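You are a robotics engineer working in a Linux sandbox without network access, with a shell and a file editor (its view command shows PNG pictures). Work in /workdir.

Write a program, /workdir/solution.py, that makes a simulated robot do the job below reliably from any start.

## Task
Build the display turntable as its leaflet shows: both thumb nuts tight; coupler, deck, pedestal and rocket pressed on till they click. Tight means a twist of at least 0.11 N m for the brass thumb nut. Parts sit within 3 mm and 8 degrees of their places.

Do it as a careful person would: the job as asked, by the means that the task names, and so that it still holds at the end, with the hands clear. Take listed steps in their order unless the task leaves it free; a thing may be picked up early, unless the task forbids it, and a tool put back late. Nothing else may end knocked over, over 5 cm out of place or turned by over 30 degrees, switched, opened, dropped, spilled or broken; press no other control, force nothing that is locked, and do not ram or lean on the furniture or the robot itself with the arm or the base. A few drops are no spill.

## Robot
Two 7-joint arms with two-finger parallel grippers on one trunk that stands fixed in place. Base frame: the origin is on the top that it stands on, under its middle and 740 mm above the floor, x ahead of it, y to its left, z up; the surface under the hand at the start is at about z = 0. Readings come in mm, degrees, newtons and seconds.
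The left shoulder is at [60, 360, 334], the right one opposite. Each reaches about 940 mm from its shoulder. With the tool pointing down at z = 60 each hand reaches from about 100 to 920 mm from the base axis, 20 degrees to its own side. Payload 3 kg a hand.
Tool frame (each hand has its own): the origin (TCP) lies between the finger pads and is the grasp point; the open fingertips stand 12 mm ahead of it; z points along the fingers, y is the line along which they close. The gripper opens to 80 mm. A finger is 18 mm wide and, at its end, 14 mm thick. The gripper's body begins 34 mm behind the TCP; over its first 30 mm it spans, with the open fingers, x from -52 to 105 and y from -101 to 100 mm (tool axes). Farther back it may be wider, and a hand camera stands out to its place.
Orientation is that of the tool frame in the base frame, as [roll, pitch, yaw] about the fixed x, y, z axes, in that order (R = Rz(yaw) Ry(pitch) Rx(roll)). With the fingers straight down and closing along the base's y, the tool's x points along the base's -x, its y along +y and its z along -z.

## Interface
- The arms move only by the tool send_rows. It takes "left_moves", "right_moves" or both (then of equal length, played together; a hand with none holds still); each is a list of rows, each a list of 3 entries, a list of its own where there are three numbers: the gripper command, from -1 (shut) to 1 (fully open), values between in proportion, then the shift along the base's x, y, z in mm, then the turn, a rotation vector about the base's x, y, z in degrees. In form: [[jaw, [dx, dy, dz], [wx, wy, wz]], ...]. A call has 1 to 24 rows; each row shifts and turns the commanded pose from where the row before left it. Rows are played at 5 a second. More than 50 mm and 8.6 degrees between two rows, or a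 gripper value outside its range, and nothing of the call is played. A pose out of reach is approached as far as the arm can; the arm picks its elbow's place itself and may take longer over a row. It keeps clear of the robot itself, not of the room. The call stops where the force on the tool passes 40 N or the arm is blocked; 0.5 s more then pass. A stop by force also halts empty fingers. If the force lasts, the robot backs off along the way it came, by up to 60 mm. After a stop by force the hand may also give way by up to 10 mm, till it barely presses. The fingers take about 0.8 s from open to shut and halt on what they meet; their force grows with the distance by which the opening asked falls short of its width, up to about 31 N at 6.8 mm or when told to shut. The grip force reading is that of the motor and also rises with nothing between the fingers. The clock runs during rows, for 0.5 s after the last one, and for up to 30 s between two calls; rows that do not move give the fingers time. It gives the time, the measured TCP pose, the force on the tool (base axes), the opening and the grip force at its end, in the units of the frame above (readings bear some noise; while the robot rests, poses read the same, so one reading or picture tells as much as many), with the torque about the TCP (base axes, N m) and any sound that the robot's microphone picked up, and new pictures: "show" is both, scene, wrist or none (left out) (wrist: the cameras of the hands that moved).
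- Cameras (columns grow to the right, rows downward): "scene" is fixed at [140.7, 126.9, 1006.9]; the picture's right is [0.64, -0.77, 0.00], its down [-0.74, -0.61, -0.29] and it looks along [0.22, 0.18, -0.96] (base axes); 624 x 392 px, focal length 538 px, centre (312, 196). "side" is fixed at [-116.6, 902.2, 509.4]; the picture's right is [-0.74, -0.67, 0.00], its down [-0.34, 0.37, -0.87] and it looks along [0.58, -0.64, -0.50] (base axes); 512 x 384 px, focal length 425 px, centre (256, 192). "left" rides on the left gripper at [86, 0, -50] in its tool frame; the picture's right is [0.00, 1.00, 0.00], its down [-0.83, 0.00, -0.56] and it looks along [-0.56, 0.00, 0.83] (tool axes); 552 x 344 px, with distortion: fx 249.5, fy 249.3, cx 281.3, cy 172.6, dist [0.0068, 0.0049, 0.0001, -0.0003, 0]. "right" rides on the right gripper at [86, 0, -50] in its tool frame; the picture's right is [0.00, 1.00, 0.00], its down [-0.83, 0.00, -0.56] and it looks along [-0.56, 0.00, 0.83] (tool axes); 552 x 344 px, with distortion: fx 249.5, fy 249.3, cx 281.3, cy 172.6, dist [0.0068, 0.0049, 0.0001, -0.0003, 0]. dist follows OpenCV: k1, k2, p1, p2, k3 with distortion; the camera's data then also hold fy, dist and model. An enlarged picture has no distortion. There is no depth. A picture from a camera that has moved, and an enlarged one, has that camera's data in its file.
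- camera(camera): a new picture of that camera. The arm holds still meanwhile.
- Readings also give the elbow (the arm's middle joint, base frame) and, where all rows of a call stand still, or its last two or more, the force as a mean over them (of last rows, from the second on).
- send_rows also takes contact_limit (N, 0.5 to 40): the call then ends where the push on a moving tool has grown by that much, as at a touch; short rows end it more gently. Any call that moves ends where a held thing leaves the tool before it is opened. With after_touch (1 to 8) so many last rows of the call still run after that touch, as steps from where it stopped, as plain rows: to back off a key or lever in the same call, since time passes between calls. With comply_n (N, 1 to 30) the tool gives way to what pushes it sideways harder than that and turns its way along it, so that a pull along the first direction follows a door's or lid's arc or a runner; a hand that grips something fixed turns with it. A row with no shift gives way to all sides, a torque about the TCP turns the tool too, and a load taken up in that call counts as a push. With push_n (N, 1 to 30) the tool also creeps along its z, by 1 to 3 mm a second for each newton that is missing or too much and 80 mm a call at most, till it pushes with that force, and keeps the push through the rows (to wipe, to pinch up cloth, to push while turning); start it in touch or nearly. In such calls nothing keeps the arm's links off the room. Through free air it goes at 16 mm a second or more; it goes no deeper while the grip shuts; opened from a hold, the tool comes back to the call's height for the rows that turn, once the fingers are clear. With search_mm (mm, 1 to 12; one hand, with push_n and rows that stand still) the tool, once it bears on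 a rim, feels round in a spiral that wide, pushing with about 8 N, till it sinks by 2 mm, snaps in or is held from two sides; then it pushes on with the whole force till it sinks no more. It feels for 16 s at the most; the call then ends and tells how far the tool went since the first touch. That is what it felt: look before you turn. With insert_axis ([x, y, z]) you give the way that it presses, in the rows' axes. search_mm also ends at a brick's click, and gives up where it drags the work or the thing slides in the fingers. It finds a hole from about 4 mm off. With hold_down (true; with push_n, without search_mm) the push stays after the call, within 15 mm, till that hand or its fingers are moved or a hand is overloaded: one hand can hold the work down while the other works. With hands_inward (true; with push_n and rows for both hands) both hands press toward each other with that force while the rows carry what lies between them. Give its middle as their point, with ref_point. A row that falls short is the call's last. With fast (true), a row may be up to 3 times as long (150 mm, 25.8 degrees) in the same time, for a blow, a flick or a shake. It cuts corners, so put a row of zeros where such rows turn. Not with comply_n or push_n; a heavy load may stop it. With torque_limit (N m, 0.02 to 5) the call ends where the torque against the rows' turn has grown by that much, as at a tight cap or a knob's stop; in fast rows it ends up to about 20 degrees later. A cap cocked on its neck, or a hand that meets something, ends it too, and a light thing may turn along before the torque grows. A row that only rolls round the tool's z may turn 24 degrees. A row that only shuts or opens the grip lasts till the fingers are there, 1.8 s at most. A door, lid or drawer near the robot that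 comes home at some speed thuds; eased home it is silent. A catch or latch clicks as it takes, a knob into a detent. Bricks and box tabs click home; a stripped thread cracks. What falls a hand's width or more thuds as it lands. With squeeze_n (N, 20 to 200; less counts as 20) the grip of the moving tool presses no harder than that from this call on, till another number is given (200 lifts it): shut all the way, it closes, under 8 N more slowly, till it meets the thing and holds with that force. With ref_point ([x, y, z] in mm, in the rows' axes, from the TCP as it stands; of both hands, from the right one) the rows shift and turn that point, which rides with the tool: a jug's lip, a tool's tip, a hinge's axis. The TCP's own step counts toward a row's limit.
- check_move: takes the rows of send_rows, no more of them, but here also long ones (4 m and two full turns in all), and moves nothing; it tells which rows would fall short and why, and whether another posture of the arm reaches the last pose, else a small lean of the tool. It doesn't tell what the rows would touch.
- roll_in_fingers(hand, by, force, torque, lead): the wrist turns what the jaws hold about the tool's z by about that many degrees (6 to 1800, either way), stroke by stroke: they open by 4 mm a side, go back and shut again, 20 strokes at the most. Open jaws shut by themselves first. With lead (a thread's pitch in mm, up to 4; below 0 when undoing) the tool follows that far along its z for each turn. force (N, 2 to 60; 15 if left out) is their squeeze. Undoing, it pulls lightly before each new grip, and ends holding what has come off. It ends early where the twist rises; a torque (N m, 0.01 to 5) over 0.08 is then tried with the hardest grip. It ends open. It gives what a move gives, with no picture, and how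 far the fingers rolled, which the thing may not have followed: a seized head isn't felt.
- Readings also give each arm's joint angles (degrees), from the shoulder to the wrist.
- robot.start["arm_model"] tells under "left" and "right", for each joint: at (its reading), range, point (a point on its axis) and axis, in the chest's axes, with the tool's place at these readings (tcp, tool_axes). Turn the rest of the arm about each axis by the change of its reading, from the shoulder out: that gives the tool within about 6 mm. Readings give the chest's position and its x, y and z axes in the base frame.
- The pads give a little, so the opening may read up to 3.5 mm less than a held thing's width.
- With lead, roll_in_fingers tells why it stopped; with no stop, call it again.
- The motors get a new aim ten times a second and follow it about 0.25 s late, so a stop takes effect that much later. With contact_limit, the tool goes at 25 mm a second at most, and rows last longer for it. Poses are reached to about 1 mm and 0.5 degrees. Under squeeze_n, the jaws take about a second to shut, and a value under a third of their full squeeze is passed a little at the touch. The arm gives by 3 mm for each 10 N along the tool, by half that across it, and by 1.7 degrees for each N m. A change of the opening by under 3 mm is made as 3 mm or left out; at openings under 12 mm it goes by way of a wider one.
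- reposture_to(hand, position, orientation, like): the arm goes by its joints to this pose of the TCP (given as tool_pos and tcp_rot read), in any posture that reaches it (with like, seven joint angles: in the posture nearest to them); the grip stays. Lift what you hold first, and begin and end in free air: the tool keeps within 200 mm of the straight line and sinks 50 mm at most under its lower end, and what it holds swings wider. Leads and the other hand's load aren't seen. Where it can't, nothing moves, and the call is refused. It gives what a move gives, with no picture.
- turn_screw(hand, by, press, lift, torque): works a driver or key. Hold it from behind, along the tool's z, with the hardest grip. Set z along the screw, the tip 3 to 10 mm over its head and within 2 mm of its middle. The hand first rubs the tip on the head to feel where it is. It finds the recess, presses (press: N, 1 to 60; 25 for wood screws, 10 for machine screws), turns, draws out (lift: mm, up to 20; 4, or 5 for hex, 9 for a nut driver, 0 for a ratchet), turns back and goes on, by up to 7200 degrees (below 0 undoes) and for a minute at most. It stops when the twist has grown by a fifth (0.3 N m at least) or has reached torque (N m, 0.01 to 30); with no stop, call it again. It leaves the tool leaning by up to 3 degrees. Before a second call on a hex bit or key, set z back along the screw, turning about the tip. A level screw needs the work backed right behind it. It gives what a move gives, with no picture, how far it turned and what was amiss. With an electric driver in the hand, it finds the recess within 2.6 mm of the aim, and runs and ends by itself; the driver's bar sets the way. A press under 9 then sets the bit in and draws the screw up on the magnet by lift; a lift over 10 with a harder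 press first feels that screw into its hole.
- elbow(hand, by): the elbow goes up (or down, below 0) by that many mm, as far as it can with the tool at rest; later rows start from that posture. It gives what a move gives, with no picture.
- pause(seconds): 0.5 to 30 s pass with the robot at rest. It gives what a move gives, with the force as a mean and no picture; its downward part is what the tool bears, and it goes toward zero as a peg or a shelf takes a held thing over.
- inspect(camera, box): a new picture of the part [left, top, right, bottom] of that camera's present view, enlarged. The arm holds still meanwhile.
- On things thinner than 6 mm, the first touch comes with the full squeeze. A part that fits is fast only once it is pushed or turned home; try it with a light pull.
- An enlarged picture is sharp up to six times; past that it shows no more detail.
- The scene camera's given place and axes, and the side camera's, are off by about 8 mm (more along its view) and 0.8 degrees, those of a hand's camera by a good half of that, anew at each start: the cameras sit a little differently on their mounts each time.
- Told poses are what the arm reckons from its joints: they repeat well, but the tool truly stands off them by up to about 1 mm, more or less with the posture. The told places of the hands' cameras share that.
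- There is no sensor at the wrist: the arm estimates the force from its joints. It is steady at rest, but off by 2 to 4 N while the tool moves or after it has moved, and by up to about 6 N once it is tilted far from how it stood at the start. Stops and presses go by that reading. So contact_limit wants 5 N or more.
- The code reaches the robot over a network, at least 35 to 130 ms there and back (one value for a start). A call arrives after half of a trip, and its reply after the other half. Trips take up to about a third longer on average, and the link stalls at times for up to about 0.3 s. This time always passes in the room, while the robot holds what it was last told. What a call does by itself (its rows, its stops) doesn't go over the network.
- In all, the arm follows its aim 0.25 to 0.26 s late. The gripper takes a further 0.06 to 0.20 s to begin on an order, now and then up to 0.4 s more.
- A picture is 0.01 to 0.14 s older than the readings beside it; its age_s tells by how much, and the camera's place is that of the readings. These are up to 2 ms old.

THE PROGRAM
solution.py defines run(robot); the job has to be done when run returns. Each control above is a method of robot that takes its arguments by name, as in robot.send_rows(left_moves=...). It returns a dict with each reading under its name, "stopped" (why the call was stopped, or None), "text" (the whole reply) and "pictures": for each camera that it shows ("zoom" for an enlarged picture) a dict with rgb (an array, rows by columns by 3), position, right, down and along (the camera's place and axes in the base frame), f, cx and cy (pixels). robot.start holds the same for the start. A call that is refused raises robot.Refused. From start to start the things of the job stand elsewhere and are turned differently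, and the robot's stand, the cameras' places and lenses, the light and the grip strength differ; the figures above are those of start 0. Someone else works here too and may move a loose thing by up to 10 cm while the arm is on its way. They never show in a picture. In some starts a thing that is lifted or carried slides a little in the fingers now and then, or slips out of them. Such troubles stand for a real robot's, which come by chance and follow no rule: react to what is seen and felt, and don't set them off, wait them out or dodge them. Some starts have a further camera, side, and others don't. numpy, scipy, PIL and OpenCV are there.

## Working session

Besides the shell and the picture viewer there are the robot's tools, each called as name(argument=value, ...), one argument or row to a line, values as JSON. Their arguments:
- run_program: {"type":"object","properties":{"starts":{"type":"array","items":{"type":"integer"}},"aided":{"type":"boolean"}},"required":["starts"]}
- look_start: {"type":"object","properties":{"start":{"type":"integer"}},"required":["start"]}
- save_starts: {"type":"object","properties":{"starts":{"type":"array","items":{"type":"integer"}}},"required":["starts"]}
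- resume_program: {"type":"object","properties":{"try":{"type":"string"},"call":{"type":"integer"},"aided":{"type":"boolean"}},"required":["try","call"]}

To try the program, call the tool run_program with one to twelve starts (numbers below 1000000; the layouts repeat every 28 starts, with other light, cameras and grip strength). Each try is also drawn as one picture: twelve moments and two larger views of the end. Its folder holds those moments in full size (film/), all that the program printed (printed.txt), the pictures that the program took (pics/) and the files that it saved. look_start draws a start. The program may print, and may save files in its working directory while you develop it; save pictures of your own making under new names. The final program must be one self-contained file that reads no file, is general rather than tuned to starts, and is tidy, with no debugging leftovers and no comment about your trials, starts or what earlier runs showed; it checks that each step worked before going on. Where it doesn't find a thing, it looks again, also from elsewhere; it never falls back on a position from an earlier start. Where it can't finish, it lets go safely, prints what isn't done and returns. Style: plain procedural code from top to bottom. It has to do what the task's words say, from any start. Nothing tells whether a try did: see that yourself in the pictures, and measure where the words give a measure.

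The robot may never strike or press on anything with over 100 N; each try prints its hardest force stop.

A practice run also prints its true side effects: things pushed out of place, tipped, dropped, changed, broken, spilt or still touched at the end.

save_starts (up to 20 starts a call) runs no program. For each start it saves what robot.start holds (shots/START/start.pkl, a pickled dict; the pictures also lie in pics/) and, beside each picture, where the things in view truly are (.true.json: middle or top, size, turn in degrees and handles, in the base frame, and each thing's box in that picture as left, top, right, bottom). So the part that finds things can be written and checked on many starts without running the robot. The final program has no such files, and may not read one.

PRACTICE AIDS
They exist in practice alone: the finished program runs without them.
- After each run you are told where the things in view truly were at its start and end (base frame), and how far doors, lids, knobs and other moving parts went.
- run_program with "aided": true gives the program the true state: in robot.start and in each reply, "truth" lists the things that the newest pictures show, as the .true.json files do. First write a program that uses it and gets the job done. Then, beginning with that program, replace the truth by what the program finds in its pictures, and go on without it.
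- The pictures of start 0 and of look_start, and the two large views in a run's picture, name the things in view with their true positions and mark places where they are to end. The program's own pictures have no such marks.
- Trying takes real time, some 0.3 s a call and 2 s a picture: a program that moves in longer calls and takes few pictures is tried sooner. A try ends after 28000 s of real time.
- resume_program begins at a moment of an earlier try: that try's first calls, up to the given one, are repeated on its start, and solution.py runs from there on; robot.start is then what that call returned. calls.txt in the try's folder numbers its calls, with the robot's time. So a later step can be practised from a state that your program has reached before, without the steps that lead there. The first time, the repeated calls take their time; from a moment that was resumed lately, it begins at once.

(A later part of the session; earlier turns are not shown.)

```bash
cd /workdir; cat src/a_geometry.py src/b_shapes.py src/c_vision.py
```

```text
"""Build the display turntable: spacers, motor, thumb nuts, roller posts, coupler, deck, pedestal, rocket.

Every part has a small solid model. The hand cameras find the parts by matching these models to the
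pictures, and each move is checked against them before it is made. Lengths are in mm and angles in
degrees; a pose is a 4 x 4 matrix in the base frame.
"""
from types import SimpleNamespace

import cv2
import numpy as np
from numpy.linalg import inv, norm
from scipy.spatial import ConvexHull, cKDTree
from scipy.spatial.transform import Rotation

UP = np.array([0.0, 0.0, 1.0])


# ---------------------------------------------------------------- poses

def unit(v):
    return v / np.maximum(norm(v, axis=-1, keepdims=True), 1e-9)


def frame(at=(0, 0, 0), turn=(0, 0, 0)):
    pose = np.eye(4)
    pose[:3, :3] = cv2.Rodrigues(np.radians(np.array(turn, float)))[0]
    pose[:3, 3] = at
    return pose


def spin(angle):
    return frame(turn=(0, 0, angle))


def raised(pose, height):
    return frame((0, 0, height)) @ pose


def pointing_down(at, yaw, pitch=0):
    """A tool pose. With a pitch above 0 the hand leans away from its camera, which then rides high."""
    return frame(at, (0, 0, yaw)) @ frame(turn=(0, 180 + pitch, 0))


def moved(pose, points):
    return np.asarray(points, float) @ pose[:3, :3].T + pose[:3, 3]


def turn_of(pose):
    return Rotation.from_matrix(pose[:3, :3]).as_rotvec(degrees=True)


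def lean_of(pose):
    return np.degrees(np.arccos(np.clip(pose[2, 2], -1, 1)))


def apart(a, b):
    """The distance and the angle between two poses."""
    return norm(a[:3, 3] - b[:3, 3]), norm(turn_of(inv(a) @ b))


# ---------------------------------------------------------------- solid models

def box(xs, ys, zs):
    return np.array([[x, y, z] for x in xs for y in ys for z in zs], float)


def ring(radius, z, at=(0, 0)):
    count = int(np.clip(4 * np.ceil(2.6 * np.sqrt(radius)), 16, 96))
    angle = np.arange(count) * 2 * np.pi / count
    radius *= 2 / (1 + np.cos(np.pi / count))
    return np.c_[at[0] + radius * np.cos(angle), at[1] + radius * np.sin(angle), np.full(count, float(z))]


def lathe(profile, at=(0, 0)):
    widest = max(radius for radius, _ in profile)
    return np.vstack([(ring(widest, 0) * radius / widest) + [*at, z] for radius, z in profile])


def fourfold(colour, points, first=0):
    return [(colour, moved(spin(first + 90 * k), points)) for k in range(4)]


def inside(planes, points):
    return (points @ planes[:, :3].T + planes[:, 3]).max(1) < 0


def edge_rows(a, b, normal_1, normal_2, step):
    """Points along an edge, each with the edge's way, its two face normals and its share of the length."""
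    count = max(1, round(norm(b - a) / step))
    points = a + (np.arange(count)[:, None] + 0.5) / count * (b - a)
    return np.c_[points, np.tile([*unit(b - a), *normal_1, *normal_2, norm(b - a) / count], (count, 1))]


def make_shape(solids, marks=(), step=1.0):
    """A model from convex solids (colour, corners) and flat marks (corners, normal).

    A solid without a colour takes up room and hides things, but is not looked for in a picture.
    """
    hulls = [ConvexHull(points) for _, points in solids]
    planes = [np.unique(hull.equations.round(5), axis=0) for hull in hulls]
    edges, skin = [np.zeros((0, 13))], []
    for k, ((colour, points), hull) in enumerate(zip(solids, hulls)):
        normals, rows = hull.equations[:, :3], []
        for i, (corners, neighbours) in enumerate(zip(hull.simplices, hull.neighbors)):
            n = int(np.ptp(points[corners], axis=0).max() / (3 * step)) + 1
            skin.append(np.array([(a, b, n - a - b) for a in range(n + 1) for b in range(n + 1 - a)]) @ points[corners] / n)
            rows += [edge_rows(*points[np.delete(corners, c)], normals[i], normals[j], step)
                     for c, j in enumerate(neighbours) if j > i and normals[i] @ normals[j] < 0.99999]
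        rows = np.vstack(rows)
        for other in [planes[j] for j in range(len(solids)) if j != k and solids[j][0] == colour]:
            at, a, b = rows[:, :3], 0.3 * rows[:, 6:9], 0.3 * rows[:, 9:12]
            seam = (inside(other, at + a - b) | inside(other, at - a + b)) & ~inside(other, at + a + b)
            rows = rows[~seam]
        if colour:
            edges.append(rows)
    for points, normal in marks:
        edges += [edge_rows(a, b, normal, normal, step) for a, b in zip(points, np.roll(points, -1, 0))]
    edges, skin = np.vstack(edges), np.vstack(skin)
    bend = (edges[:, 6:9] * edges[:, 9:12]).sum(1)
    corners = np.vstack([points for _, points in solids])
    middle = (corners.min(0) + corners.max(0)) / 2
    return SimpleNamespace(
        solids=solids, marks=list(marks), planes=planes, corners=corners, middle=middle,
        radius=norm(corners - middle, axis=1).max(), at=edges[:, :3], way=edges[:, 3:6], normal_1=edges[:, 6:9],
        normal_2=edges[:, 9:12], length=edges[:, 12], sharp=(bend < 0.8) | (bend > 0.99999),
        skin=skin[np.unique((skin / (2 * step)).round(), axis=0, return_index=True)[1]])


def joined(shape, other, pose):
    """The model of `shape` with `other` fixed on it at `pose`."""
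    solids = shape.solids + [(colour, moved(pose, points)) for colour, points in other.solids]
    return make_shape(solids, shape.marks + [(moved(pose, p), pose[:3, :3] @ n) for p, n in other.marks], 1.2)


def bore(radius, top):
    return [(ring(radius, top), UP), (ring(radius, 0), -UP)]


TOP = 26.5
STUDS = [(14, 31.5), (14, -31.5)]
STUD_SOLIDS = [("black", lathe([(1.95, TOP), (1.95, 55.7), (1.3, 56.5)], at)) for at in STUDS]
FIN = np.array([[x, y, z] for x, z in ((8, 8.2), (22.1, -0.5), (22.1, 12.2), (11, 30)) for y in (-1, 1)])
SHAPES = {
    "plinth": make_shape(
        [(None, box((-90, 90), (-90, 90), (0, TOP - 0.5))), ("white", box((-88.8, 88.8), (-88.8, 88.8), (TOP - 0.3, TOP)))]
        + STUD_SOLIDS + fourfold("card", box((65, 71), (-6, 6), (TOP, TOP + 8.8)), 45), step=1.2),
    "studs": make_shape(STUD_SOLIDS),
    "spacer": make_shape([("blue", lathe([(6.2, 0), (6.2, 19.5)]))], bore(2.35, 19.5), 0.6),
    "motor": make_shape(
        [("teal", lathe([(24, 0), (24, 19.5)])), ("teal", lathe([(5.1, 19.5), (5.1, 25.5)], (-14, 0))),
         ("teal", lathe([(3.3, 25.5), (3.3, 34.7)], (-14, 0))), ("teal", box((18.5, 29.4), (-13.2, 13.2), (0.6, 18.4))),
         ("teal", box((29.4, 39.3), (-11.5, 11.5), (4, 18.4))), (None, box((39.3, 47), (-8, 8), (10, 12)))]
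        + [("teal", np.r_[lathe([(5.9, 18), (5.9, 19.5)], (0, side * 31.2)), box((-9.5, 9.5), (side * 21.3,), (18, 19.5))])
           for side in (1, -1)], [(ring(2.37, 19.5, (0, side * 31.5)), UP) for side in (1, -1)], 0.8),
    "nut": make_shape([("brass", lathe([(9, 3.7), (9, 12.7)])), ("brass", lathe([(6, 0), (6, 3.7)]))], bore(2.35, 12.7), 0.6),
    "post": make_shape(
        [("black", box((-10, 10), (-7, 7), (0, 24))),
         ("white", moved(frame((0, 0, 33), (90, 0, 0)), lathe([(7, -3.25), (8, -2.25), (8, 2.25), (7, 3.25)])))]
        + [("black", box((-4.8, 4.8), (side * 3.6, side * 6.8), (24, 36.5))) for side in (1, -1)], step=0.8),
    "coupler": make_shape(
        [("black", lathe([(8.4, 0), (8.4, 10.8)])), ("black", lathe([(10.4, 10.8), (10.4, 13.4)])),
         ("black", lathe([(4.9, 13.4), (4.9, 24.3), (3.7, 25.5)]))]
        + fourfold("black", box((9, 38), (-3.7, 3.7), (10.8, 13.4))), step=0.8),
    "deck": make_shape([("card", lathe([(80, 0), (80, 4)])), ("card", lathe([(15, 4), (15, 18.6)]))], step=1.5),
    "pedestal": make_shape(
        [("black", lathe([(21.9, 0), (21.9, 21), (14, 26.5)])), ("black", lathe([(14, 26.5), (14, 30)])),
         ("brass", lathe([(4, 30), (4, 40), (3, 41)]))], [(ring(15.3, 0), -UP)]),
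    "rocket": make_shape(
        [("steel", lathe([(9.5, 0), (9.5, 11.6)])), ("white", lathe([(9.5, 11.6), (12.05, 22), (12.55, 40), (12.03, 58)])),
         ("red", lathe([(12.03, 58), (7.86, 74.8), (1.4, 86.6)]))] + fourfold("red", FIN), [(ring(4.33, 0), -UP)]),
    "rack": make_shape([("black", box((-60.5, 60.5), (-13.5, 13.5), (0, 7.8)))]
                       + [(None, lathe([(1.55, 7.8), (1.55, 13.4)], (x, 0))) for x in (-45, -15, 15, 45)], step=1.2),
    "leaflet": make_shape([("white", np.array([[x, y + d, z] for x in (-210, 210) for y, z in ((-96, 0), (90, 265)) for d in (0, 2)]))],
                          step=4),
}


# ---------------------------------------------------------------- matching models to pictures

def project(view, points):
    seen = moved(inv(view.camera), points)
    return seen[..., :2] / np.maximum(seen[..., 2:], 1) * view.f + view.centre


def hidden(shape, points, eye):
    """Which points the shape hides from the eye; all in the shape's frame."""
    rays = eye - points
    points = points + 0.4 * unit(rays)
    covered = np.zeros(len(points), bool)
    for (_, corners), planes in zip(shape.solids, shape.planes):
        middle = corners.mean(0)
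        near = np.flatnonzero(norm(np.cross(middle - points, unit(rays)), axis=1) < norm(corners - middle, axis=1).max())
        slope = rays[near] @ planes[:, :3].T
        reach = -(points[near] @ planes[:, :3].T + planes[:, 3] + 0.03) / np.where(abs(slope) < 1e-9, 1e-9, slope)
        covered[near] |= np.where(slope < 0, reach, 0).max(1, initial=0) < np.where(slope >= 0, reach, 1).min(1, initial=1)
    return covered


def outline(view, shape, pose, screens=()):
    """The edge points of the shape that the view should show: their indices, pixels and normals."""
    eye = moved(inv(pose), view.camera[:3, 3])
    front_1, front_2 = (((eye - shape.at) * normal).sum(1) > 0 for normal in (shape.normal_1, shape.normal_2))
    index = np.flatnonzero((front_1 != front_2) | (shape.sharp & front_1))
    pixels = project(view, moved(pose, shape.at[index]))
    index = index[((pixels > 4) & (pixels < view.size - 5)).all(1)]
    for screen, place in [(shape, pose), *view.screens, *screens]:
        index = index[~hidden(screen, moved(inv(place) @ pose, shape.at[index]), moved(inv(place), view.camera[:3, 3]))]
    pixels = project(view, moved(pose, shape.at[index]))
    way = unit(project(view, moved(pose, shape.at[index] + 0.1 * shape.way[index])) - pixels)
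    return index, pixels, way[:, ::-1] * [-1, 1]


def nearest_edges(view, pixels, normals, reach):
    """How far along its normal each pixel has a clear edge, and how clear that is (0 to 1)."""
    steps = np.arange(-reach - 1.5, reach + 1.6, 0.5)
    lines = pixels[:, None] + steps[None, :, None] * normals[:, None]
    beside = (normals[:, ::-1] * [1, -1])[:, None]
    colour = sum(cv2.remap(view.image, np.float32(lines + k * beside), None, cv2.INTER_LINEAR, borderMode=cv2.BORDER_REPLICATE)
                 for k in (-1.5, 0, 1.5)) / 3
    change, steps = norm(colour[:, 4:] - colour[:, :-4], axis=2), steps[3:-3]
    peak = (change[:, 1:-1] >= change[:, :-2]) & (change[:, 1:-1] > change[:, 2:])
    best = np.argmax(peak * np.sqrt(np.minimum(change[:, 1:-1], 60)) * np.exp(-0.7 * (steps / reach) ** 2), 1)
    each = np.arange(len(pixels))
    before, at, after = (change[each, best + k] for k in range(3))
    fine = 0.25 * np.clip((before - after) / np.minimum(before - 2 * at + after, -1e-6), -1, 1)
    return steps[best] + fine, np.clip((at - 3) / 12, 0, 1) * peak[each, best]


def fit(views, shape, pose, spread, reach, axes=np.eye(3), about=None, screens=()):
    """Move the shape's outline onto the edges in the views; gives its pose and the share of the outline that matches.

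    `spread` tells how far it is likely to be shifted along and turned round `axes`, at the model's point `about`.
    """
    pose, total, prior = pose.copy(), np.zeros(6), 1 / np.maximum(spread, 1e-3) ** 2
    for reach in np.geomspace(reach, 0.3, 6):
        pivot = moved(pose, shape.middle if about is None else about)
        rows, whole = [], 0
        for view in views:
            index, pixels, normals = outline(view, shape, pose, screens)
            if len(index):
                points = moved(pose, shape.at[index])
                seen = moved(inv(view.camera), points)
                pixel_size = seen[:, 2] / view.f
                offset, clear = nearest_edges(view, pixels, normals, max(2, reach / np.median(pixel_size)))
                pull = np.c_[normals, -(normals * seen[:, :2]).sum(1) / seen[:, 2]] @ view.camera[:3, :3].T
                rows.append(np.c_[pull @ axes, np.radians(np.cross(points - pivot, pull)) @ axes, offset * pixel_size,
                                  clear * shape.length[index], pixel_size])
                whole += shape.length[index].sum()
        if whole < 10:
            return pose, 0.0
        rows = np.vstack(rows)
        slopes, (offset, weight, pixel_size), step = rows[:, :6], rows[:, 6:].T, np.zeros(6)
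        for share in (0.8, 0.5, 0.3, 0.25):
            scale = np.maximum(0.6 * pixel_size, reach * share)
            trust = 0.3 * weight / scale ** 2 / (1 + ((offset - slopes @ step) / scale) ** 2) ** 2
            step = np.linalg.solve(slopes.T @ (slopes * trust[:, None]) + np.diag(prior), slopes.T @ (trust * offset) - prior * total)
        total += step
        pose = frame(pivot + axes @ step[:3], axes @ step[3:]) @ frame(-pivot) @ pose
    return pose, float(weight[abs(offset - slopes @ step) < np.maximum(1.2 * pixel_size, 0.2)].sum() / whole)


def painted(view, shape, pose, colours, size, corner=(0, 0)):
    """A picture of the shape that holds, at each pixel, 1 + the place of its colour in `colours`."""
    canvas = np.zeros(size[::-1], np.uint8)
    solids = [(colour, moved(pose, points)) for colour, points in shape.solids if colour in colours]
    for colour, points in sorted(solids, key=lambda solid: solid[1][:, 2].mean()):
        hull = cv2.convexHull(np.int32((project(view, points) - corner) * 16))
        cv2.fillConvexPoly(canvas, hull, colours.index(colour) + 1, cv2.LINE_8, 4)
    return canvas
```

```bash
cd /workdir; cat src/d_parts.py src/e_search.py; cat dev.py
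```

```text
# ---------------------------------------------------------------- what is known about the things

def kind(colour, symmetry, rests=(), grips=(), **mounting):
    """`symmetry`: how many turns round its axis look alike (0: all). `rests`: (tilt, roll) of the ways it can lie."""
    return SimpleNamespace(colour=colour, symmetry=symmetry, rests=[(0, 0), *rests], grips=grips, **mounting)


KINDS = {
    "plinth": kind("white", 4),
    "leaflet": kind("white", 1),
    "rack": kind("black", 2),
    "spacer": kind("blue", 0, [(90, 0)]),
    "motor": kind("teal", 1),
    "nut": kind("brass", 0, [(90, 0), (180, 0)]),
    "post": kind("black", 2, [(90, 0), (90, 90)]),
    "coupler": kind("black", 4),
    "deck": kind("card", 0),
    "pedestal": kind("black", 0, [(90, 0)]),
    "rocket": kind("red", 4, [(102, 0), (95, 45)]),
}


# ---------------------------------------------------------------- finding things by colour and outline

# Each colour as (log red/green, log blue/green, log brightness), less that of the wooden top: mean and spread.
COLOURS = {
    "wood": ((0, 0, -0.1), (0.025, 0.04, 0.35)), "card": ((0.07, -0.075, -0.1), (0.02, 0.03, 0.25)),
    "brass": ((0.1, -0.45, -0.25), (0.07, 0.14, 0.45)), "black": ((-0.09, 0.2, -0.9), (0.06, 0.09, 0.3)),
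    "white": ((-0.125, 0.23, 0.42), (0.035, 0.05, 0.25)), "teal": ((-0.25, 0.23, 0.05), (0.07, 0.06, 0.35)),
    "blue": ((-0.35, 0.68, -0.6), (0.16, 0.18, 0.4)), "red": ((0.7, 0.15, -0.7), (0.28, 0.14, 0.45)),
    "steel": ((-0.12, 0.23, -0.15), (0.05, 0.07, 0.2)),
}


def read_colours(view):
    """Give the view, for each colour, a map of how surely each pixel has it."""
    logs = np.log(view.image + 6)
    tint, brightness = logs[..., [0, 2]] - logs[..., [1]], logs[..., 1]
    woody = tint[(tint[..., 0] > 0) & (tint[..., 0] < 0.35) & (tint[..., 1] > -0.6) & (tint[..., 1] < -0.1)]
    wood = np.array([0.12, -0.28])
    if len(woody) > 500:
        wood = np.percentile(woody, 30, axis=0) * [1, 0] + np.percentile(woody, 70, axis=0) * [0, 1]
        for _ in range(4):
            wood = np.median(np.r_[[wood], woody[norm(woody - wood, axis=1) < 0.05]], axis=0)
    is_wood = np.float32(norm(tint - wood, axis=2) < 0.13)
    usual = np.median(brightness[is_wood > 0]) if is_wood.sum() > 500 else np.median(brightness) - 0.4
    level = (cv2.GaussianBlur(brightness * is_wood, (0, 0), 25) + 0.01 * usual) / (cv2.GaussianBlur(is_wood, (0, 0), 25) + 0.01)
    features = np.dstack([tint - wood, brightness - level])
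    odds = {name: (1 + (((features - mean) / spread) ** 2).sum(2) / 6) ** -4.5 / np.prod(spread)
            for name, (mean, spread) in COLOURS.items()}
    view.clear = np.ones(is_wood.shape, np.float32)
    for shape, pose in view.screens:
        block_out(view, shape, pose)
    view.colours = {name: np.float32(value / sum(odds.values())) for name, value in odds.items()}


def block_out(view, shape, pose):
    """Leave out of the search what this shape covers in the view."""
    view.clear[cv2.dilate(painted(view, shape, pose, [None, *COLOURS], view.size), np.ones((5, 5))) > 0] = 0


def window(image, corner, size):
    return cv2.warpAffine(image, np.float32([[1, 0, -corner[0]], [0, 1, -corner[1]]]), tuple(map(int, size)), flags=cv2.INTER_NEAREST)


def on_level(view, pixel, height):
    """The point at this height that the pixel shows."""
    ray = view.camera[:3, :3] @ np.r_[(pixel - view.centre) / view.f, 1]
    return view.camera[:3, 3] + ray * (height - view.camera[2, 3]) / min(ray[2], -0.1)


def match(view, shape, pose, colour, reach):
    """Slide the shape's coloured picture over the view. Gives the overlap (0 to 1) and the shift in pixels at the best place."""
    scale = view.f / max(moved(inv(view.camera) @ pose, shape.middle)[2], 40)
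    rim, reach = int(max(3, (2.5 + 0.04 * shape.radius) * scale)), int(reach * scale) + 1
    pixels = np.clip(project(view, moved(pose, shape.corners)), -reach - 150, view.size + reach + 150)
    corner = np.int32(pixels.min(0)) - rim - 1
    size = np.int32(pixels.max(0)) + rim + 2 - corner
    names = list({name for name, _ in shape.solids if name})
    canvas = painted(view, shape, pose, names, size, corner)
    clear = window(view.clear, corner - reach, size + 2 * reach)

    def total(name, mask):
        share = clear * window(view.colours[name], corner - reach, size + 2 * reach) if name else clear
        return cv2.matchTemplate(share, np.float32(mask), cv2.TM_CCORR)

    seen = total(None, canvas > 0)
    around = (cv2.dilate(canvas, cv2.getStructuringElement(cv2.MORPH_ELLIPSE, (2 * rim + 1,) * 2)) > 0) & (canvas == 0)
    common = sum(total(name, canvas == k + 1) for k, name in enumerate(names))
    least = (0.9 if shape.radius < 70 else 0.6 if shape.radius < 200 else 0.15) * np.count_nonzero(canvas)
    overlap = common / (np.maximum(seen, least) + total(colour, around) + 1) * (seen > 0.8 * least)
    _, best, _, place = cv2.minMaxLoc(overlap)
    return best, np.array(place) - reach


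def settled(shape, pose, floor):
    return raised(pose, floor - moved(pose, shape.corners)[:, 2].min())


def ways_to_lie(name):
    """The poses in which the thing can rest, with its middle over the origin."""
    shape, known = SHAPES[name], KINDS[name]
    poses = []
    for tilt, roll in known.rests:
        span = 360 if tilt % 180 else 360 / known.symmetry if known.symmetry else 1
        yaws = np.arange(-102, -77, 6) if name == "leaflet" else np.arange(0, span, np.clip(500 / shape.radius, 6, 20))
        poses += [settled(shape, spin(yaw) @ frame(turn=(0, tilt, 0)) @ spin(roll) @ frame(-shape.middle), 0) for yaw in yaws]
    return poses


def floor_under(things, point):
    """The height of what a loose part at this point would rest on."""
    heights = [0.0]
    for thing in things:
        x, y, _ = abs(moved(inv(thing.pose), point))
        if thing.name == "plinth" and max(x, y) < 90:
            heights.append(TOP)
        if thing.name == "rack" and x < 60 and y < 13:
            heights.append(7.8)
        if thing.name == "deck" and np.hypot(x, y) < 80:
            heights.append(thing.pose[2, 3] + 4)
    return max(heights)


def guesses(view, name, shape, supports):
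    """Where in this view the thing may be: (overlap, pose) for each patch of its colour."""
    colour, poses = KINDS[name].colour, ways_to_lie(name)
    radius = min(shape.radius, 150) * view.f / norm(on_level(view, view.size / 2, 0) - view.camera[:3, 3])
    blurred = cv2.GaussianBlur(view.colours[colour] * view.clear, (0, 0), 0.25 * radius)
    peaks = (blurred >= cv2.dilate(blurred, np.ones((int(1.4 * radius) | 1,) * 2))) & (blurred > 0.15)
    found = []
    for pixel in np.argwhere(peaks)[np.argsort(-blurred[peaks])][:16, ::-1]:
        floor = max([0] + [height for height in (7.8, TOP, 72.7) if abs(floor_under(supports, on_level(view, pixel, height + 8)) - height) < 3])
        tries = []
        for pose in poses:
            middle = moved(pose, shape.middle) + floor * UP
            pose = frame(on_level(view, pixel, middle[2]) - middle + floor * UP) @ pose
            tries.append(slid(view, shape, pose, colour, 0.8 * shape.radius))
        for _, pose in sorted(tries, key=lambda entry: -entry[0])[:3]:
            found.append(slid(view, shape, slid(view, shape, pose, colour, 0.3 * shape.radius)[1], colour, 3))
    return [entry for entry in found if entry[0] > 0.35]


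def slid(view, shape, pose, colour, reach):
    overlap, shift = match(view, shape, pose, colour, reach)
    middle = moved(pose, shape.middle)
    return overlap, frame(on_level(view, project(view, middle) + shift, middle[2]) - middle) @ pose


def detect(views, names, supports=(), shapes=SHAPES):
    """The things of these kinds that the views show, the surest first."""
    found = []
    for name in names:
        shape = shapes[name]
        for view in views:
            for overlap, pose in guesses(view, name, shape, supports):
                pose, share = fit([view], shape, pose, np.array([3, 3, 0, 0, 0, 8]), 2 + 0.04 * shape.radius)
                overlap = max(0.8 * overlap, match(view, shape, pose, KINDS[name].colour, 0)[0])
                found.append(SimpleNamespace(name=name, shape=shape, pose=pose, sureness=overlap * share))
    things = []
    for thing in sorted(found, key=lambda thing: -thing.sureness):
        if thing.sureness > 0.3 and not any(overlapping(thing, other) for other in things):
            things.append(thing)
    return things


def overlapping(a, b):
    distance = norm(moved(a.pose, a.shape.middle) - moved(b.pose, b.shape.middle))
    if KINDS[a.name].colour != KINDS[b.name].colour:
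        return distance < 12
    return distance < 0.9 * max(a.shape.radius, b.shape.radius) and \
        cKDTree(moved(a.pose, a.shape.skin)).query(moved(b.pose, b.shape.middle))[0] < 0.6 * b.shape.radius or distance < 12


def finger_shape(opening):
    """The two fingers in the tool frame, with the lines on them that the hand camera sees best."""
    solids, marks = [], []
    for side in (1, -1):
        def out(*offsets):
            return [side * (opening / 2 + offset) for offset in offsets]
        solids += [("black", box((-8.75, 8.75), out(0, 9.55), (-9, 10.8))),
                   (None, box((-9.2, 9.2), out(-0.4, 15), (-9, 11.8))), (None, box((-11, 11), out(0, 27), (-40, -9)))]
    return make_shape(solids, step=5)

import pickle,glob,time,sys
def load(*names):
    g={}
    exec('\n'.join(open(f).read() for f in sorted(glob.glob('src/*.py')) if f[4] in names),g); return g
globals().update(load(*'abc'))
np.set_printoptions(precision=2,suppress=True,linewidth=200)
def vec(T): return np.r_[T[:3,3],turn_of(T)]
def camT(p):
    T=np.eye(4); T[:3,:3]=Rotation.from_matrix(np.array([p['right'],p['down'],p['along']]).T).as_matrix(); T[:3,3]=p['position']; return T
def readT(r,h):
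    T=np.eye(4); T[:3,:3]=Rotation.from_euler('xyz',r[h+'_tcp_rot'],degrees=True).as_matrix(); T[:3,3]=r[h+'_tool_pos']; return T
def mkview(p,fix=np.eye(4)):
    return SimpleNamespace(told=camT(p),camera=camT(p)@fix,f=p['f'],centre=np.array([p['cx'],p['cy']])-0.5,rgb=p['rgb'],size=np.array(p['rgb'].shape[1::-1]),image=cv2.GaussianBlur(p['rgb'].astype(np.float32),(0,0),0.8),screens=[])
def draw(view,items,scale=2,screens=()):
    im=cv2.resize(np.uint8(view.image)[:,:,::-1],None,fx=scale,fy=scale,interpolation=cv2.INTER_CUBIC)
    for m,T in items:
        for a in (outline(view,m,T,screens)[1]+0.5)*scale-0.5: cv2.circle(im,(int(a[0]*16),int(a[1]*16)),8,(255,0,255),-1,cv2.LINE_AA,4)
    return im
RUNS=sorted(glob.glob('runs/03[12]_*'))
```

```bash
cd /workdir; cat t11.py; cat t10.py; cat t9.py; cat t8.py; cat e15.py; cat ik.py; cat kin2.py; cat t6.py; cat t7.py
```

```text
from dev import *; from mont import mont
globals().update(load(*'abcde'))
def pads(w): return make_shape([("black", box((-8.75, 8.75), (s*w/2,s*(w/2+9.55)), (-9, 10.8))) for s in (1,-1)],step=5)
def fing(w):
    lines=[((3,10.8),(8.5,10.8)),((9.55,7),(9.55,-5)),((14.35,6),(14.35,-4))]
    return make_shape([(None,box((0,1),(0,1),(-101,-100)))],[(np.array([(8.75,s*(w/2+y),z) for y,z in l]),np.array([1.,0,0])) for l in lines for s in (1,-1)],0.4)
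out={}; ims=[]
for r in RUNS:
    D=pickle.load(open(r+'/L.pkl','rb')); L=D['L']; Mt=inv(readT(D['now'],'left'))@camT(D['start']['left'])
    F=[p for p in L if p['name']=='finger']; w=F[0]['read']['left_opening']; m=fing(w); pd=pads(w); res=[]
    for p in F[::-1]:
        v=mkview(p); v.camera=Mt; read_colours(v); c=[]
        ray=unit(-Mt[:3,3])
        for d in range(-12,13,2):
            T=frame(d*ray); ov,sh=match(v,pd,T,'black',12); z=moved(inv(Mt)@T,(0,0,0))[2]
            c.append((ov,frame(Mt[:3,:2]@sh*z/v.f)@T))
        ov,T0=max(c,key=lambda a:a[0]); T,sc=fit([v],m,T0,np.array([2,2,2,0,0,0.5]),2.5,about=(0,0,0)); res.append((round(ov,2),vec(T0)[:3],vec(T)[:3],round(sc,2)))
    ims.append(draw(v,[(m,T)],0.7))
    M=inv(T)@Mt; fv=v; P=[p for p in L if p['name']=='plinth']; t=[t for t in D['truth'] if 'plinth' in t['name']][0]
    msg=''
    if P:
        pv=mkview(P[0]); tool=pv.told@inv(Mt); PL=frame((*t['centre'][:2],0),(0,0,t['yaw']))
        for it in range(2):
            pv.camera=tool@M
            PL,s1=fit([pv],SHAPES['plinth'],PL,np.array([6,6,3,1,1,2]),6)
            tilt=turn_of(PL@inv(spin(np.degrees(np.arctan2(PL[1,0],PL[0,0])))))
            C=frame(pv.camera[:3,3],-tilt)@frame(-pv.camera[:3,3]); M=inv(tool)@C@pv.camera; PL=C@PL
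            fv.camera=M; T,sc=fit([fv],m,np.eye(4),np.array([3,3,3,0,0,1]),1.5,about=(0,0,0)); M=inv(T)@M
        msg=f"plinth {vec(PL)[:3]-[*t['centre'][:2],0]} {vec(PL)[5]-t['yaw']:.1f} {s1:.2f} {sc:.2f}"
    print(r[-2:],*res[-1],'|',*res[0][2:],msg); out[r]=inv(Mt)@M
pickle.dump(out,open('fix031.pkl','wb')); mont(ims,'v/a.png',4,True)
from dev import *; from mont import mont
FIX=pickle.load(open('fix031.pkl','rb'))
COL=['white','black','card','blue','teal','brass','red','steel']
rows=[]
def woodtint(F):
    t=F[...,:2].reshape(-1,2); m=(t[:,0]>0.05)&(t[:,0]<0.5)&(t[:,1]<-0.2)&(t[:,1]>-0.8); t=t[m]; c=np.median(t,0)
    for i in range(4): c=np.median(t[norm(t-c,axis=1)<0.08],0)
    return c
for r in RUNS:
    D=pickle.load(open(r+'/L.pkl','rb')); WT=[]
    for p in D['L']:
        if p['name']!='z2': continue
        v=mkview(p,FIX[r]); lg=np.log(v.image+6); F=np.dstack([lg[...,0]-lg[...,1],lg[...,2]-lg[...,1],lg[...,1]]); c=woodtint(F); WT.append(c)
        wood=(norm(F[...,:2]-c,axis=2)<0.1).astype(np.float32)
        loc=cv2.GaussianBlur(F[...,2]*wood,(0,0),25)+1e-3*np.median(F[...,2][wood>0]); loc/=cv2.GaussianBlur(wood,(0,0),25)+1e-3
        G=F-np.dstack([np.full_like(loc,c[0]),np.full_like(loc,c[1]),loc])
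        for t in D['truth']:
            k=t['name'].split()[-1]
            if k not in SHAPES or k=='leaflet': continue
            T=frame(t['centre'],(0,0,t['yaw']))@frame(turn=(0,t['tilt'],0))@frame(-np.array([11 if k=='motor' else 0,0,t['size'][2]/2]))
            u=project(v,t['centre'])
            if not (30<u[0]<520 and 30<u[1]<315): continue
            T,sc=fit([v],SHAPES[k],T,np.array([4,4,0.1,0,0,3]),6)
            if sc<0.6: continue
            lab=painted(v,SHAPES[k],T,COL,v.size)
            for i,cn in enumerate(COL):
                m=cv2.erode(np.uint8(lab==i+1),np.ones((3,3)))>0
                if m.sum()>4: g=G[m]; rows.append((k,cn,r,g[np.random.choice(len(g),40)]))
            m=(cv2.dilate(lab,np.ones((15,15)))>0)&~(cv2.dilate(lab,np.ones((5,5)))>0); g=G[m]
            if len(g): rows.append(('all','around',r,g[np.random.choice(len(g),40)]))
    print(r[-2:],np.median(WT,0),np.std(WT,0))
for k,cn in sorted({a[:2] for a in rows}):
    g=np.vstack([a[3] for a in rows if a[:2]==(k,cn)]); print(f'{k:9}{cn:7}',len(g)//40,*np.percentile(g,[5,25,50,75,95],axis=0).T)
pickle.dump(rows,open('/tmp/rows.pkl','wb'))
from dev import *; from mont import mont
import itertools
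def fing(w):
    lines=[((3,10.8),(8.5,10.8)),((9.55,7),(9.55,-5)),((14.35,6),(14.35,-4))]
    return make_shape([(None,box((0,1),(0,1),(-101,-100)))],[(np.array([(8.75,s*(w/2+y),z) for y,z in l]),np.array([1.,0,0])) for l in lines for s in (1,-1)],0.4)
out={}; ims=[]
for r in RUNS:
    D=pickle.load(open(r+'/L.pkl','rb')); L=D['L']; Mt=inv(readT(D['now'],'left'))@camT(D['start']['left'])
    F=[p for p in L if p['name']=='finger']; m=fing(F[0]['read']['left_opening']); res=[]
    for p in F:
        v=mkview(p); v.camera=Mt
        c=[fit([v],m,frame(d),np.array([5,5,5,0,0,0]),4) for d in itertools.product((-6,0,6),repeat=3)]
        c.sort(key=lambda a:-a[1]); T,sc=c[0]; second=max([s for U,s in c if apart(U,T)[0]>1.5]+[0]); res.append((vec(T)[:3],round(sc,2),round(second,2),sum(apart(U,T)[0]<0.5 for U,s in c)))
    M=inv(T)@Mt; fv=v; P=[p for p in L if p['name']=='plinth']; t=[t for t in D['truth'] if 'plinth' in t['name']][0]
    msg=''
    if P:
        pv=mkview(P[0]); tool=pv.told@inv(Mt); PL=frame((*t['centre'][:2],0),(0,0,t['yaw']))
        for it in range(2):
            pv.camera=tool@M
            PL,s1=fit([pv],SHAPES['plinth'],PL,np.array([6,6,3,1,1,2]),6)
            tilt=turn_of(PL@inv(spin(np.degrees(np.arctan2(PL[1,0],PL[0,0])))))
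            C=frame(pv.camera[:3,3],-tilt)@frame(-pv.camera[:3,3]); M=inv(tool)@C@pv.camera; PL=C@PL
            fv.camera=M; T,sc=fit([fv],m,np.eye(4),np.array([3,3,3,0,0,1]),1.5); M=inv(T)@M
        msg=f"plinth {vec(PL)[:3]-[*t['centre'][:2],0]} {vec(PL)[5]-t['yaw']:.1f} {s1:.2f} {sc:.2f}"
    print(r[-2:],res[0],res[-1][1:],'M',vec(M),msg); out[r]=inv(Mt)@M
pickle.dump(out,open('fix031.pkl','wb'))
from dev import *; from mont import mont
fixes=pickle.load(open('fix009.pkl','rb'))
def fing(w,fx=8.75,yb=8.6,yo=13.5,z0=-7,z1=10):
    n=np.array([1.,0,0]); M=[]
    for s in (1,-1):
        for a,b in (([fx,3,z1],[fx,yb,z1]),([fx,yb,z1-2],[fx,yb,z0+1]),([fx,yo,z1-3],[fx,yo,z0+2]),([fx,yb+1,z0],[fx,yo-1,z0])):
            M.append(((np.array([a,b],float)+[0,w/2,0])*[1,s,1],n))
    return make_shape([(None,box((0,1),(0,1),(-101,-100)))],M,0.4)
from scipy.optimize import minimize
obs=[]
for k,s in enumerate((5,10,26)):
    L=pickle.load(open(f'runs/009_start{s}/L.pkl','rb'))
    for h,hand in enumerate(('left','right')):
        P=[p for p in L if p['hand']==hand]
        Ms=np.array([vec(inv(readT(p['read'],hand))@camT(p)) for p in P]).mean(0); M=frame((0,0,-1.5))@frame(Ms[:3],Ms[3:])@fixes[2*k+h]; print(s,hand,Ms,vec(M))
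        for p in P:
            if p['name']=='finger':
                v=mkview(p); v.camera=M; obs.append((v,p['read'][hand+'_opening'],k*2+h))
# offsets of each line, in mm on the face plane
n=np.array([1.,0,0])
for name,a,b in (('tip',[8.75,3,10],[8.75,8,10]),('bw',[8.75,8.6,7],[8.75,8.6,-5]),('out',[8.75,13.5,6],[8.75,13.5,-4]),('sh',[8.75,9.6,-7],[8.75,12.5,-7])):
    res=[]
    for v,w,c in obs:
        for s in (1,-1):
            m=make_shape([(None,box((0,1),(0,1),(-101,-100)))],[((np.array([a,b],float)+[0,w/2,0])*[1,s,1],n)],0.4)
            T,sc=fit([v],m,np.eye(4),np.array([0,0,3,0,0,0]) if name in('tip','sh') else np.array([0,3,0,0,0,0]),2)
            if sc>0.5: res.append((c,w,s,T[2,3] if name in('tip','sh') else T[1,3]*s))
    res=np.array(res); print(name,[ (w,s,np.median(res[(abs(res[:,1]-w)<1)&(res[:,2]==s),3]).round(2).item(),res[(abs(res[:,1]-w)<1)&(res[:,2]==s),3].std().round(2).item()) for w in (80,40,20) for s in (1,-1)])
def snap(robot,h,L,name,box):
    r=robot.inspect(camera=h,box=[int(b) for b in box]); z=dict(r['pictures']['zoom']); z['read']={k:v for k,v in S.items() if k not in('text','truth','arm_model')}; z['hand']=h; z['name']=name; z['truth']=r.get('truth'); z['box']=box; L.append(z); return r
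def run(robot):
    note(robot.start); L=[]; TR={}
    start={k:{a:b for a,b in p.items() if a!='rgb'} for k,p in robot.start['pictures'].items()}
    note(robot.send_rows(left_moves=[[1,[0,0,25],[0,0,0]]]*3,right_moves=[[1,[0,0,30],[0,0,0]]]*3))
    r=goto(robot,'right',[400,-480,420],down(0)); log(st('right',r))
    h='left'; R=down(0,34)
    for y in (660,420,180,-60):
        r=goto(robot,h,np.array([370,y,470.])-R@CAMP,R); log(st(h,r),S[h+'_joint angles']); note(robot.pause(seconds=0.5))
        for t in snap(robot,h,L,'wide',[0,0,552,344])['truth']: TR[t['name'],tuple(t['centre'])]=t
        for k in range(2): snap(robot,h,L,'z2',[138,k*160,414,k*160+184])
        for k in range(3): snap(robot,h,L,'z3',[184,k*105,368,k*105+115])
        if y==180: snap(robot,h,L,'finger',[120,170,440,344])
    P=[t for t in TR.values() if 'plinth' in t['name']][0]['centre']; P=np.array([P[0],P[1],26.])
    for yaw in (0,-40,40,-90,90):
        q,R=lookpose(P,270,yaw,10)
        r=goto(robot,h,q,R)
        if r: log(st(h,r),S[h+'_joint angles']); note(robot.pause(seconds=0.5)); snap(robot,h,L,'plinth',[126,72,426,272]); snap(robot,h,L,'finger',[120,170,440,344]); break
    pickle.dump(dict(L=L,truth=list(TR.values()),start=start,now={k:v for k,v in robot.start.items() if k not in('pictures','truth')}),open('L.pkl','wb'))
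import numpy as np
from scipy.spatial.transform import Rotation as Rot
SH={'left':np.array([60.,360,334]),'right':np.array([60.,-360,334])}
SIGN={'left':np.array([-1,1,-1,1,-1,1,-1.]),'right':np.ones(7)}
RANGE=np.array([[-164,164],[-99,99],[-164,164],[6,174],[-164,164],[-33,179],[-209,119.]])
def unit(v): return v/np.linalg.norm(v,axis=-1,keepdims=True)
def dot(a,b): return (a*b).sum(-1)
def ang(a,b,axis): return np.degrees(np.arctan2(dot(np.cross(a,b),axis),dot(a,b)))
def postures(hand,p,R,step=4):
    """all joint solutions; returns q (n,7) and link points"""
    q7=np.repeat(np.arange(RANGE[6,0]+1,RANGE[6,1],step),4); n=len(q7)
    br=np.tile([1,1,-1,-1],n//4)[:,None]; fl=np.tile([1,-1,1,-1],n//4)
    t=np.radians(q7*SIGN[hand][6])[:,None]; x,y,z=R.T
    u=np.cos(t)*x-np.sin(t)*y; a6=np.cross(z,u)
    W=p-207*z+88*u; S=SH[hand]; v=W-S; d=np.linalg.norm(v,axis=1)[:,None]; v=v/d
    A,B=np.hypot(316,82.5),np.hypot(384,82.5)
    with np.errstate(invalid='ignore'):
        gw=np.arccos((B*B+d*d-A*A)/(2*B*d)); gf=gw+np.arctan2(82.5,384)
        c=dot(v,a6)[:,None]; e1=unit(a6-c*v); e2=np.cross(v,e1)
        ca=-np.cos(gf)*c/(np.sin(gf)*np.sqrt(1-c*c)); w=ca*e1+br*np.sqrt(1-ca*ca)*e2
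        f=np.cos(gf)*v+np.sin(gf)*w; a4=np.cross(v,w)
        gs=np.arccos((A*A+d*d-B*B)/(2*A*d))+np.arctan2(82.5,316)
        up=np.cos(gs)*v-np.sin(gs)*w
        E=S+316*up+82.5*np.cross(a4,up)
        q2=fl*np.degrees(np.arccos(up[:,2])); q1=np.arctan2(fl*up[:,1],fl*up[:,0])
    a2=np.stack([-np.sin(q1),np.cos(q1),0*q1],1)
    q=np.stack([np.degrees(q1),q2,ang(a2,a4,up),ang(up,f,a4)%360,ang(a4,a6,f),(ang(f,z,a6)+90)%360-90,q7*SIGN[hand][6]],1)*SIGN[hand]
    ok=np.all((q>RANGE[:,0])&(q<RANGE[:,1]),1)
    return q[ok],dict(W=W[ok],E=E[ok],f=f[ok],up=up[ok],a6=a6[ok],a4=a4[ok],a2=a2[ok],u=u[ok])
def down(yaw,pitch=0):
    return Rot.from_euler('z',yaw,degrees=True).as_matrix()@np.diag([-1.,1,-1])@Rot.from_euler('y',pitch,degrees=True).as_matrix()
if __name__=='__main__':
    from kin import *
    np.set_printoptions(precision=0,suppress=True,linewidth=200)
    for h in ('left','right'):
        p=np.array([400,100,60.]);R=down(30,10)
        q,L=postures(h,p,R,20)
        for a in q[::3]:
            f=fk(a,d['arm_model'][h]); print(h,a,f[0]-p,abs(f[1]-R).max().round(3))
    for r in (140,170,200,230,260):
        q,L=postures('left',np.array([60+r,360,70.]),down(180),10)
        print('r',r)
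        for a,W in zip(q,L['W']):
            if a[1]>-60 and abs(a[2])<100: print('  ',a,W-SH['left'])
import numpy as np
from ik import *
def turn(v,axis,deg):
    t=np.radians(deg)[:,None]; return v*np.cos(t)+np.cross(axis,v)*np.sin(t)
def chain(hand,q):
    q=np.atleast_2d(q)*SIGN[hand]; ez=np.array([[0,0,1.]]); 
    a2=turn(np.array([[0,1.,0]]),ez,q[:,0]); up=turn(ez,a2,q[:,1]); a4=turn(a2,up,q[:,2]); f=turn(up,a4,q[:,3])
    a6=turn(a4,f,q[:,4]); z=turn(f,a6,q[:,5]); u=np.cross(a6,z); x=turn(u,z,q[:,6])
    E=SH[hand]+316*up+82.5*np.cross(a4,up); W=E+384*f-82.5*np.cross(a4,f)
    return dict(a2=a2,up=up,a4=a4,f=f,a6=a6,z=z,u=u,x=x,E=E,W=W,p=W+207*z-88*u)
if __name__=='__main__':
    for h in SH:
        R=down(30,20); q,L=postures(h,np.array([400,100,60.]),R,20); c=chain(h,q)
        print(abs(c['p']-[400,100,60]).max(),abs(c['x']-R[:,0]).max(),abs(c['z']-R[:,2]).max(),abs(c['E']-L['E']).max())
import pickle,numpy as np
from kin2 import *
from scipy.optimize import minimize
D=pickle.load(open('runs/030_start26/D.pkl','rb'))
ez=np.array([0,0,1.])
def spheres(hand,q,sg=1):
    c=chain(hand,q); n=len(c['p']); S=np.broadcast_to(SH[hand],(n,3)); W,E,p,x,z,f,a6=c['W'],c['E'],c['p'],c['x'],c['z'],c['f'],c['a6']*sg; y=np.cross(z,x); F=p-207*z
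    near=[('base',S-334*ez+[0,0,h],72) for h in (0,40)]+[('basetop',S-334*ez+[0,0,h],62) for h in (85,130)]+[('back',S+[-80,0,-290],85)]+[('l1',S-h*ez,57) for h in (160,120)]+[('l1b',S-70*ez-35*sg*c['a2'],57)]+[('sh',S+s*c['a2'],57) for s in (-65,0,65)]+[('up',S+s*c['up'],57) for s in (70,130,190)]
    far=[('elb',E+s*c['a4'],55) for s in (-55,55)]+[('fore',W-s*f,57) for s in (310,260,210)]+[('bar',W-s*f+80*a6,32) for s in (160,110,60)]+[('w5',W+s*a6,50) for s in (75,30)]+[('w6',W-15*a6,48)]+[('l7',F+s*z,46) for s in (-35,15,65)]+[('fl',F+85*z+s*x,30) for s in (30,)]
    far+=[('hand',p-h*z+s*y,28) for s in (-75,-25,25,75) for h in (62,88)]+[('cam',p+88*x-52*z,19),('box',p-40*x-68*z,20),('fing',p-8*z+15*y,15),('fing',p-8*z-15*y,15)]
    return near,far
def arr(L): return np.stack([s[1] for s in L],1),np.array([s[2] for s in L],float),[s[0] for s in L]
POLE=[('pole',np.array([[30,0,h]],float),16) for h in range(140,900,35)]+[('foot',np.array([[30,0,h]],float),58) for h in (20,60,100)]
def prep(sg):
    out=[]
    for h,p,yaw,pitch,t,qo in D:
        q,_=postures(h,p,down(yaw,pitch),3)
        if len(q)==0: continue
        near,far=spheres(h,q,sg); A,ra,na=arr(near); B,rb,nb=arr(far); o='right' if h=='left' else 'left'
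        n2,f2=spheres(o,np.array(qo),sg); C,rc,nc=arr(n2+f2+POLE); nc=['o_'+a for a in nc]
        d1=np.linalg.norm(A[:,:,None]-B[:,None],axis=3)-ra[:,None]-rb
        d1[:,np.array(na)=='up',:5]=999
        d2=np.linalg.norm(C[:,:,None]-B[:,None],axis=3)-rc[:,None]-rb
        d3=(B[:,None,:,2]-rb)*0+999
        out.append((h,p,yaw,pitch,'no clear' not in t,np.concatenate([d1,d2],1).astype(np.float32),q,t))
    return out,na+nc,nb
if __name__=='__main__':
  for sg in (1,-1):
    O,NA,NB=prep(sg)
    cl=np.array([o[5].min((1,2)).max() for o in O]); ok=np.array([o[4] for o in O]); hand=np.array([o[0] for o in O]); ys=np.array([o[1][1] for o in O])
    for nm,m in (('near',(hand=='left')&(np.arange(len(O))<1500)),('pole',(hand=='left')&(np.arange(len(O))>=1500)),('right',hand=='right')):
        print(sg,nm,' '.join(f"{lo}:{ok[m&(cl>=lo)&(cl<lo+10)].sum()}/{(m&(cl>=lo)&(cl<lo+10)).sum()}" for lo in range(-50,80,10)),'>',ok[m&(cl>=80)].sum(),(m&(cl>=80)).sum())
from t6 import *
import collections
O,NA,NB=prep(-1); NA=np.array(NA); NB=np.array(NB)
GA=list(dict.fromkeys(NA)); GB=list(dict.fromkeys(NB))
M=[np.stack([np.stack([o[5][:,NA==a][:,:,NB==b].min((1,2)) for b in GB],1) for a in GA],1) for o in O]
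ok=np.array([o[4] for o in O]); idx=np.cumsum([0]+[len(m) for m in M])[:-1]; MM=np.concatenate(M)
pickle.dump((MM,idx,ok,GA,GB,[o[:4]+(o[6],o[7]) for o in O]),open('/tmp/mm.pkl','wb'))
def clear(x): return np.maximum.reduceat((MM-x[:len(GA),None]-x[len(GA):]).min((1,2)),idx)
def loss(x): c=clear(x); return np.minimum(np.logaddexp(0,-np.where(ok,1,-1)*c/3),4).sum()+0.002*((x-x0)**2).sum()
x0=np.r_[np.full(len(GA),20.),np.zeros(len(GB))]; x=x0.copy(); best=loss(x)
for st in (16,8,4,2):
  for it in range(3):
    for i in range(len(x)):
        for s in (st,-st):
            y=x.copy(); y[i]+=s; l=loss(y)
            if l<best: best,x=l,y; break
  c=clear(x); print(st,best,((c>0)&~ok).sum(),((c<0)&ok).sum())
print(dict(zip(GA,x))); print(dict(zip(GB,x[len(GA):])))
for k in np.flatnonzero(((c>8)&~ok)|((c<-8)&ok))[:70]:
    m=M[k]-x[:len(GA),None]-x[len(GA):]; j=m.min((1,2)).argmax(); a,b=np.unravel_index(m[j].argmin(),m[j].shape)
    print(O[k][0],O[k][1].round(),round(O[k][2]),round(O[k][3]),ok[k],c[k].round(),GA[a],GB[b],O[k][6][j].round(),(m.min((1,2))>0).sum())
```

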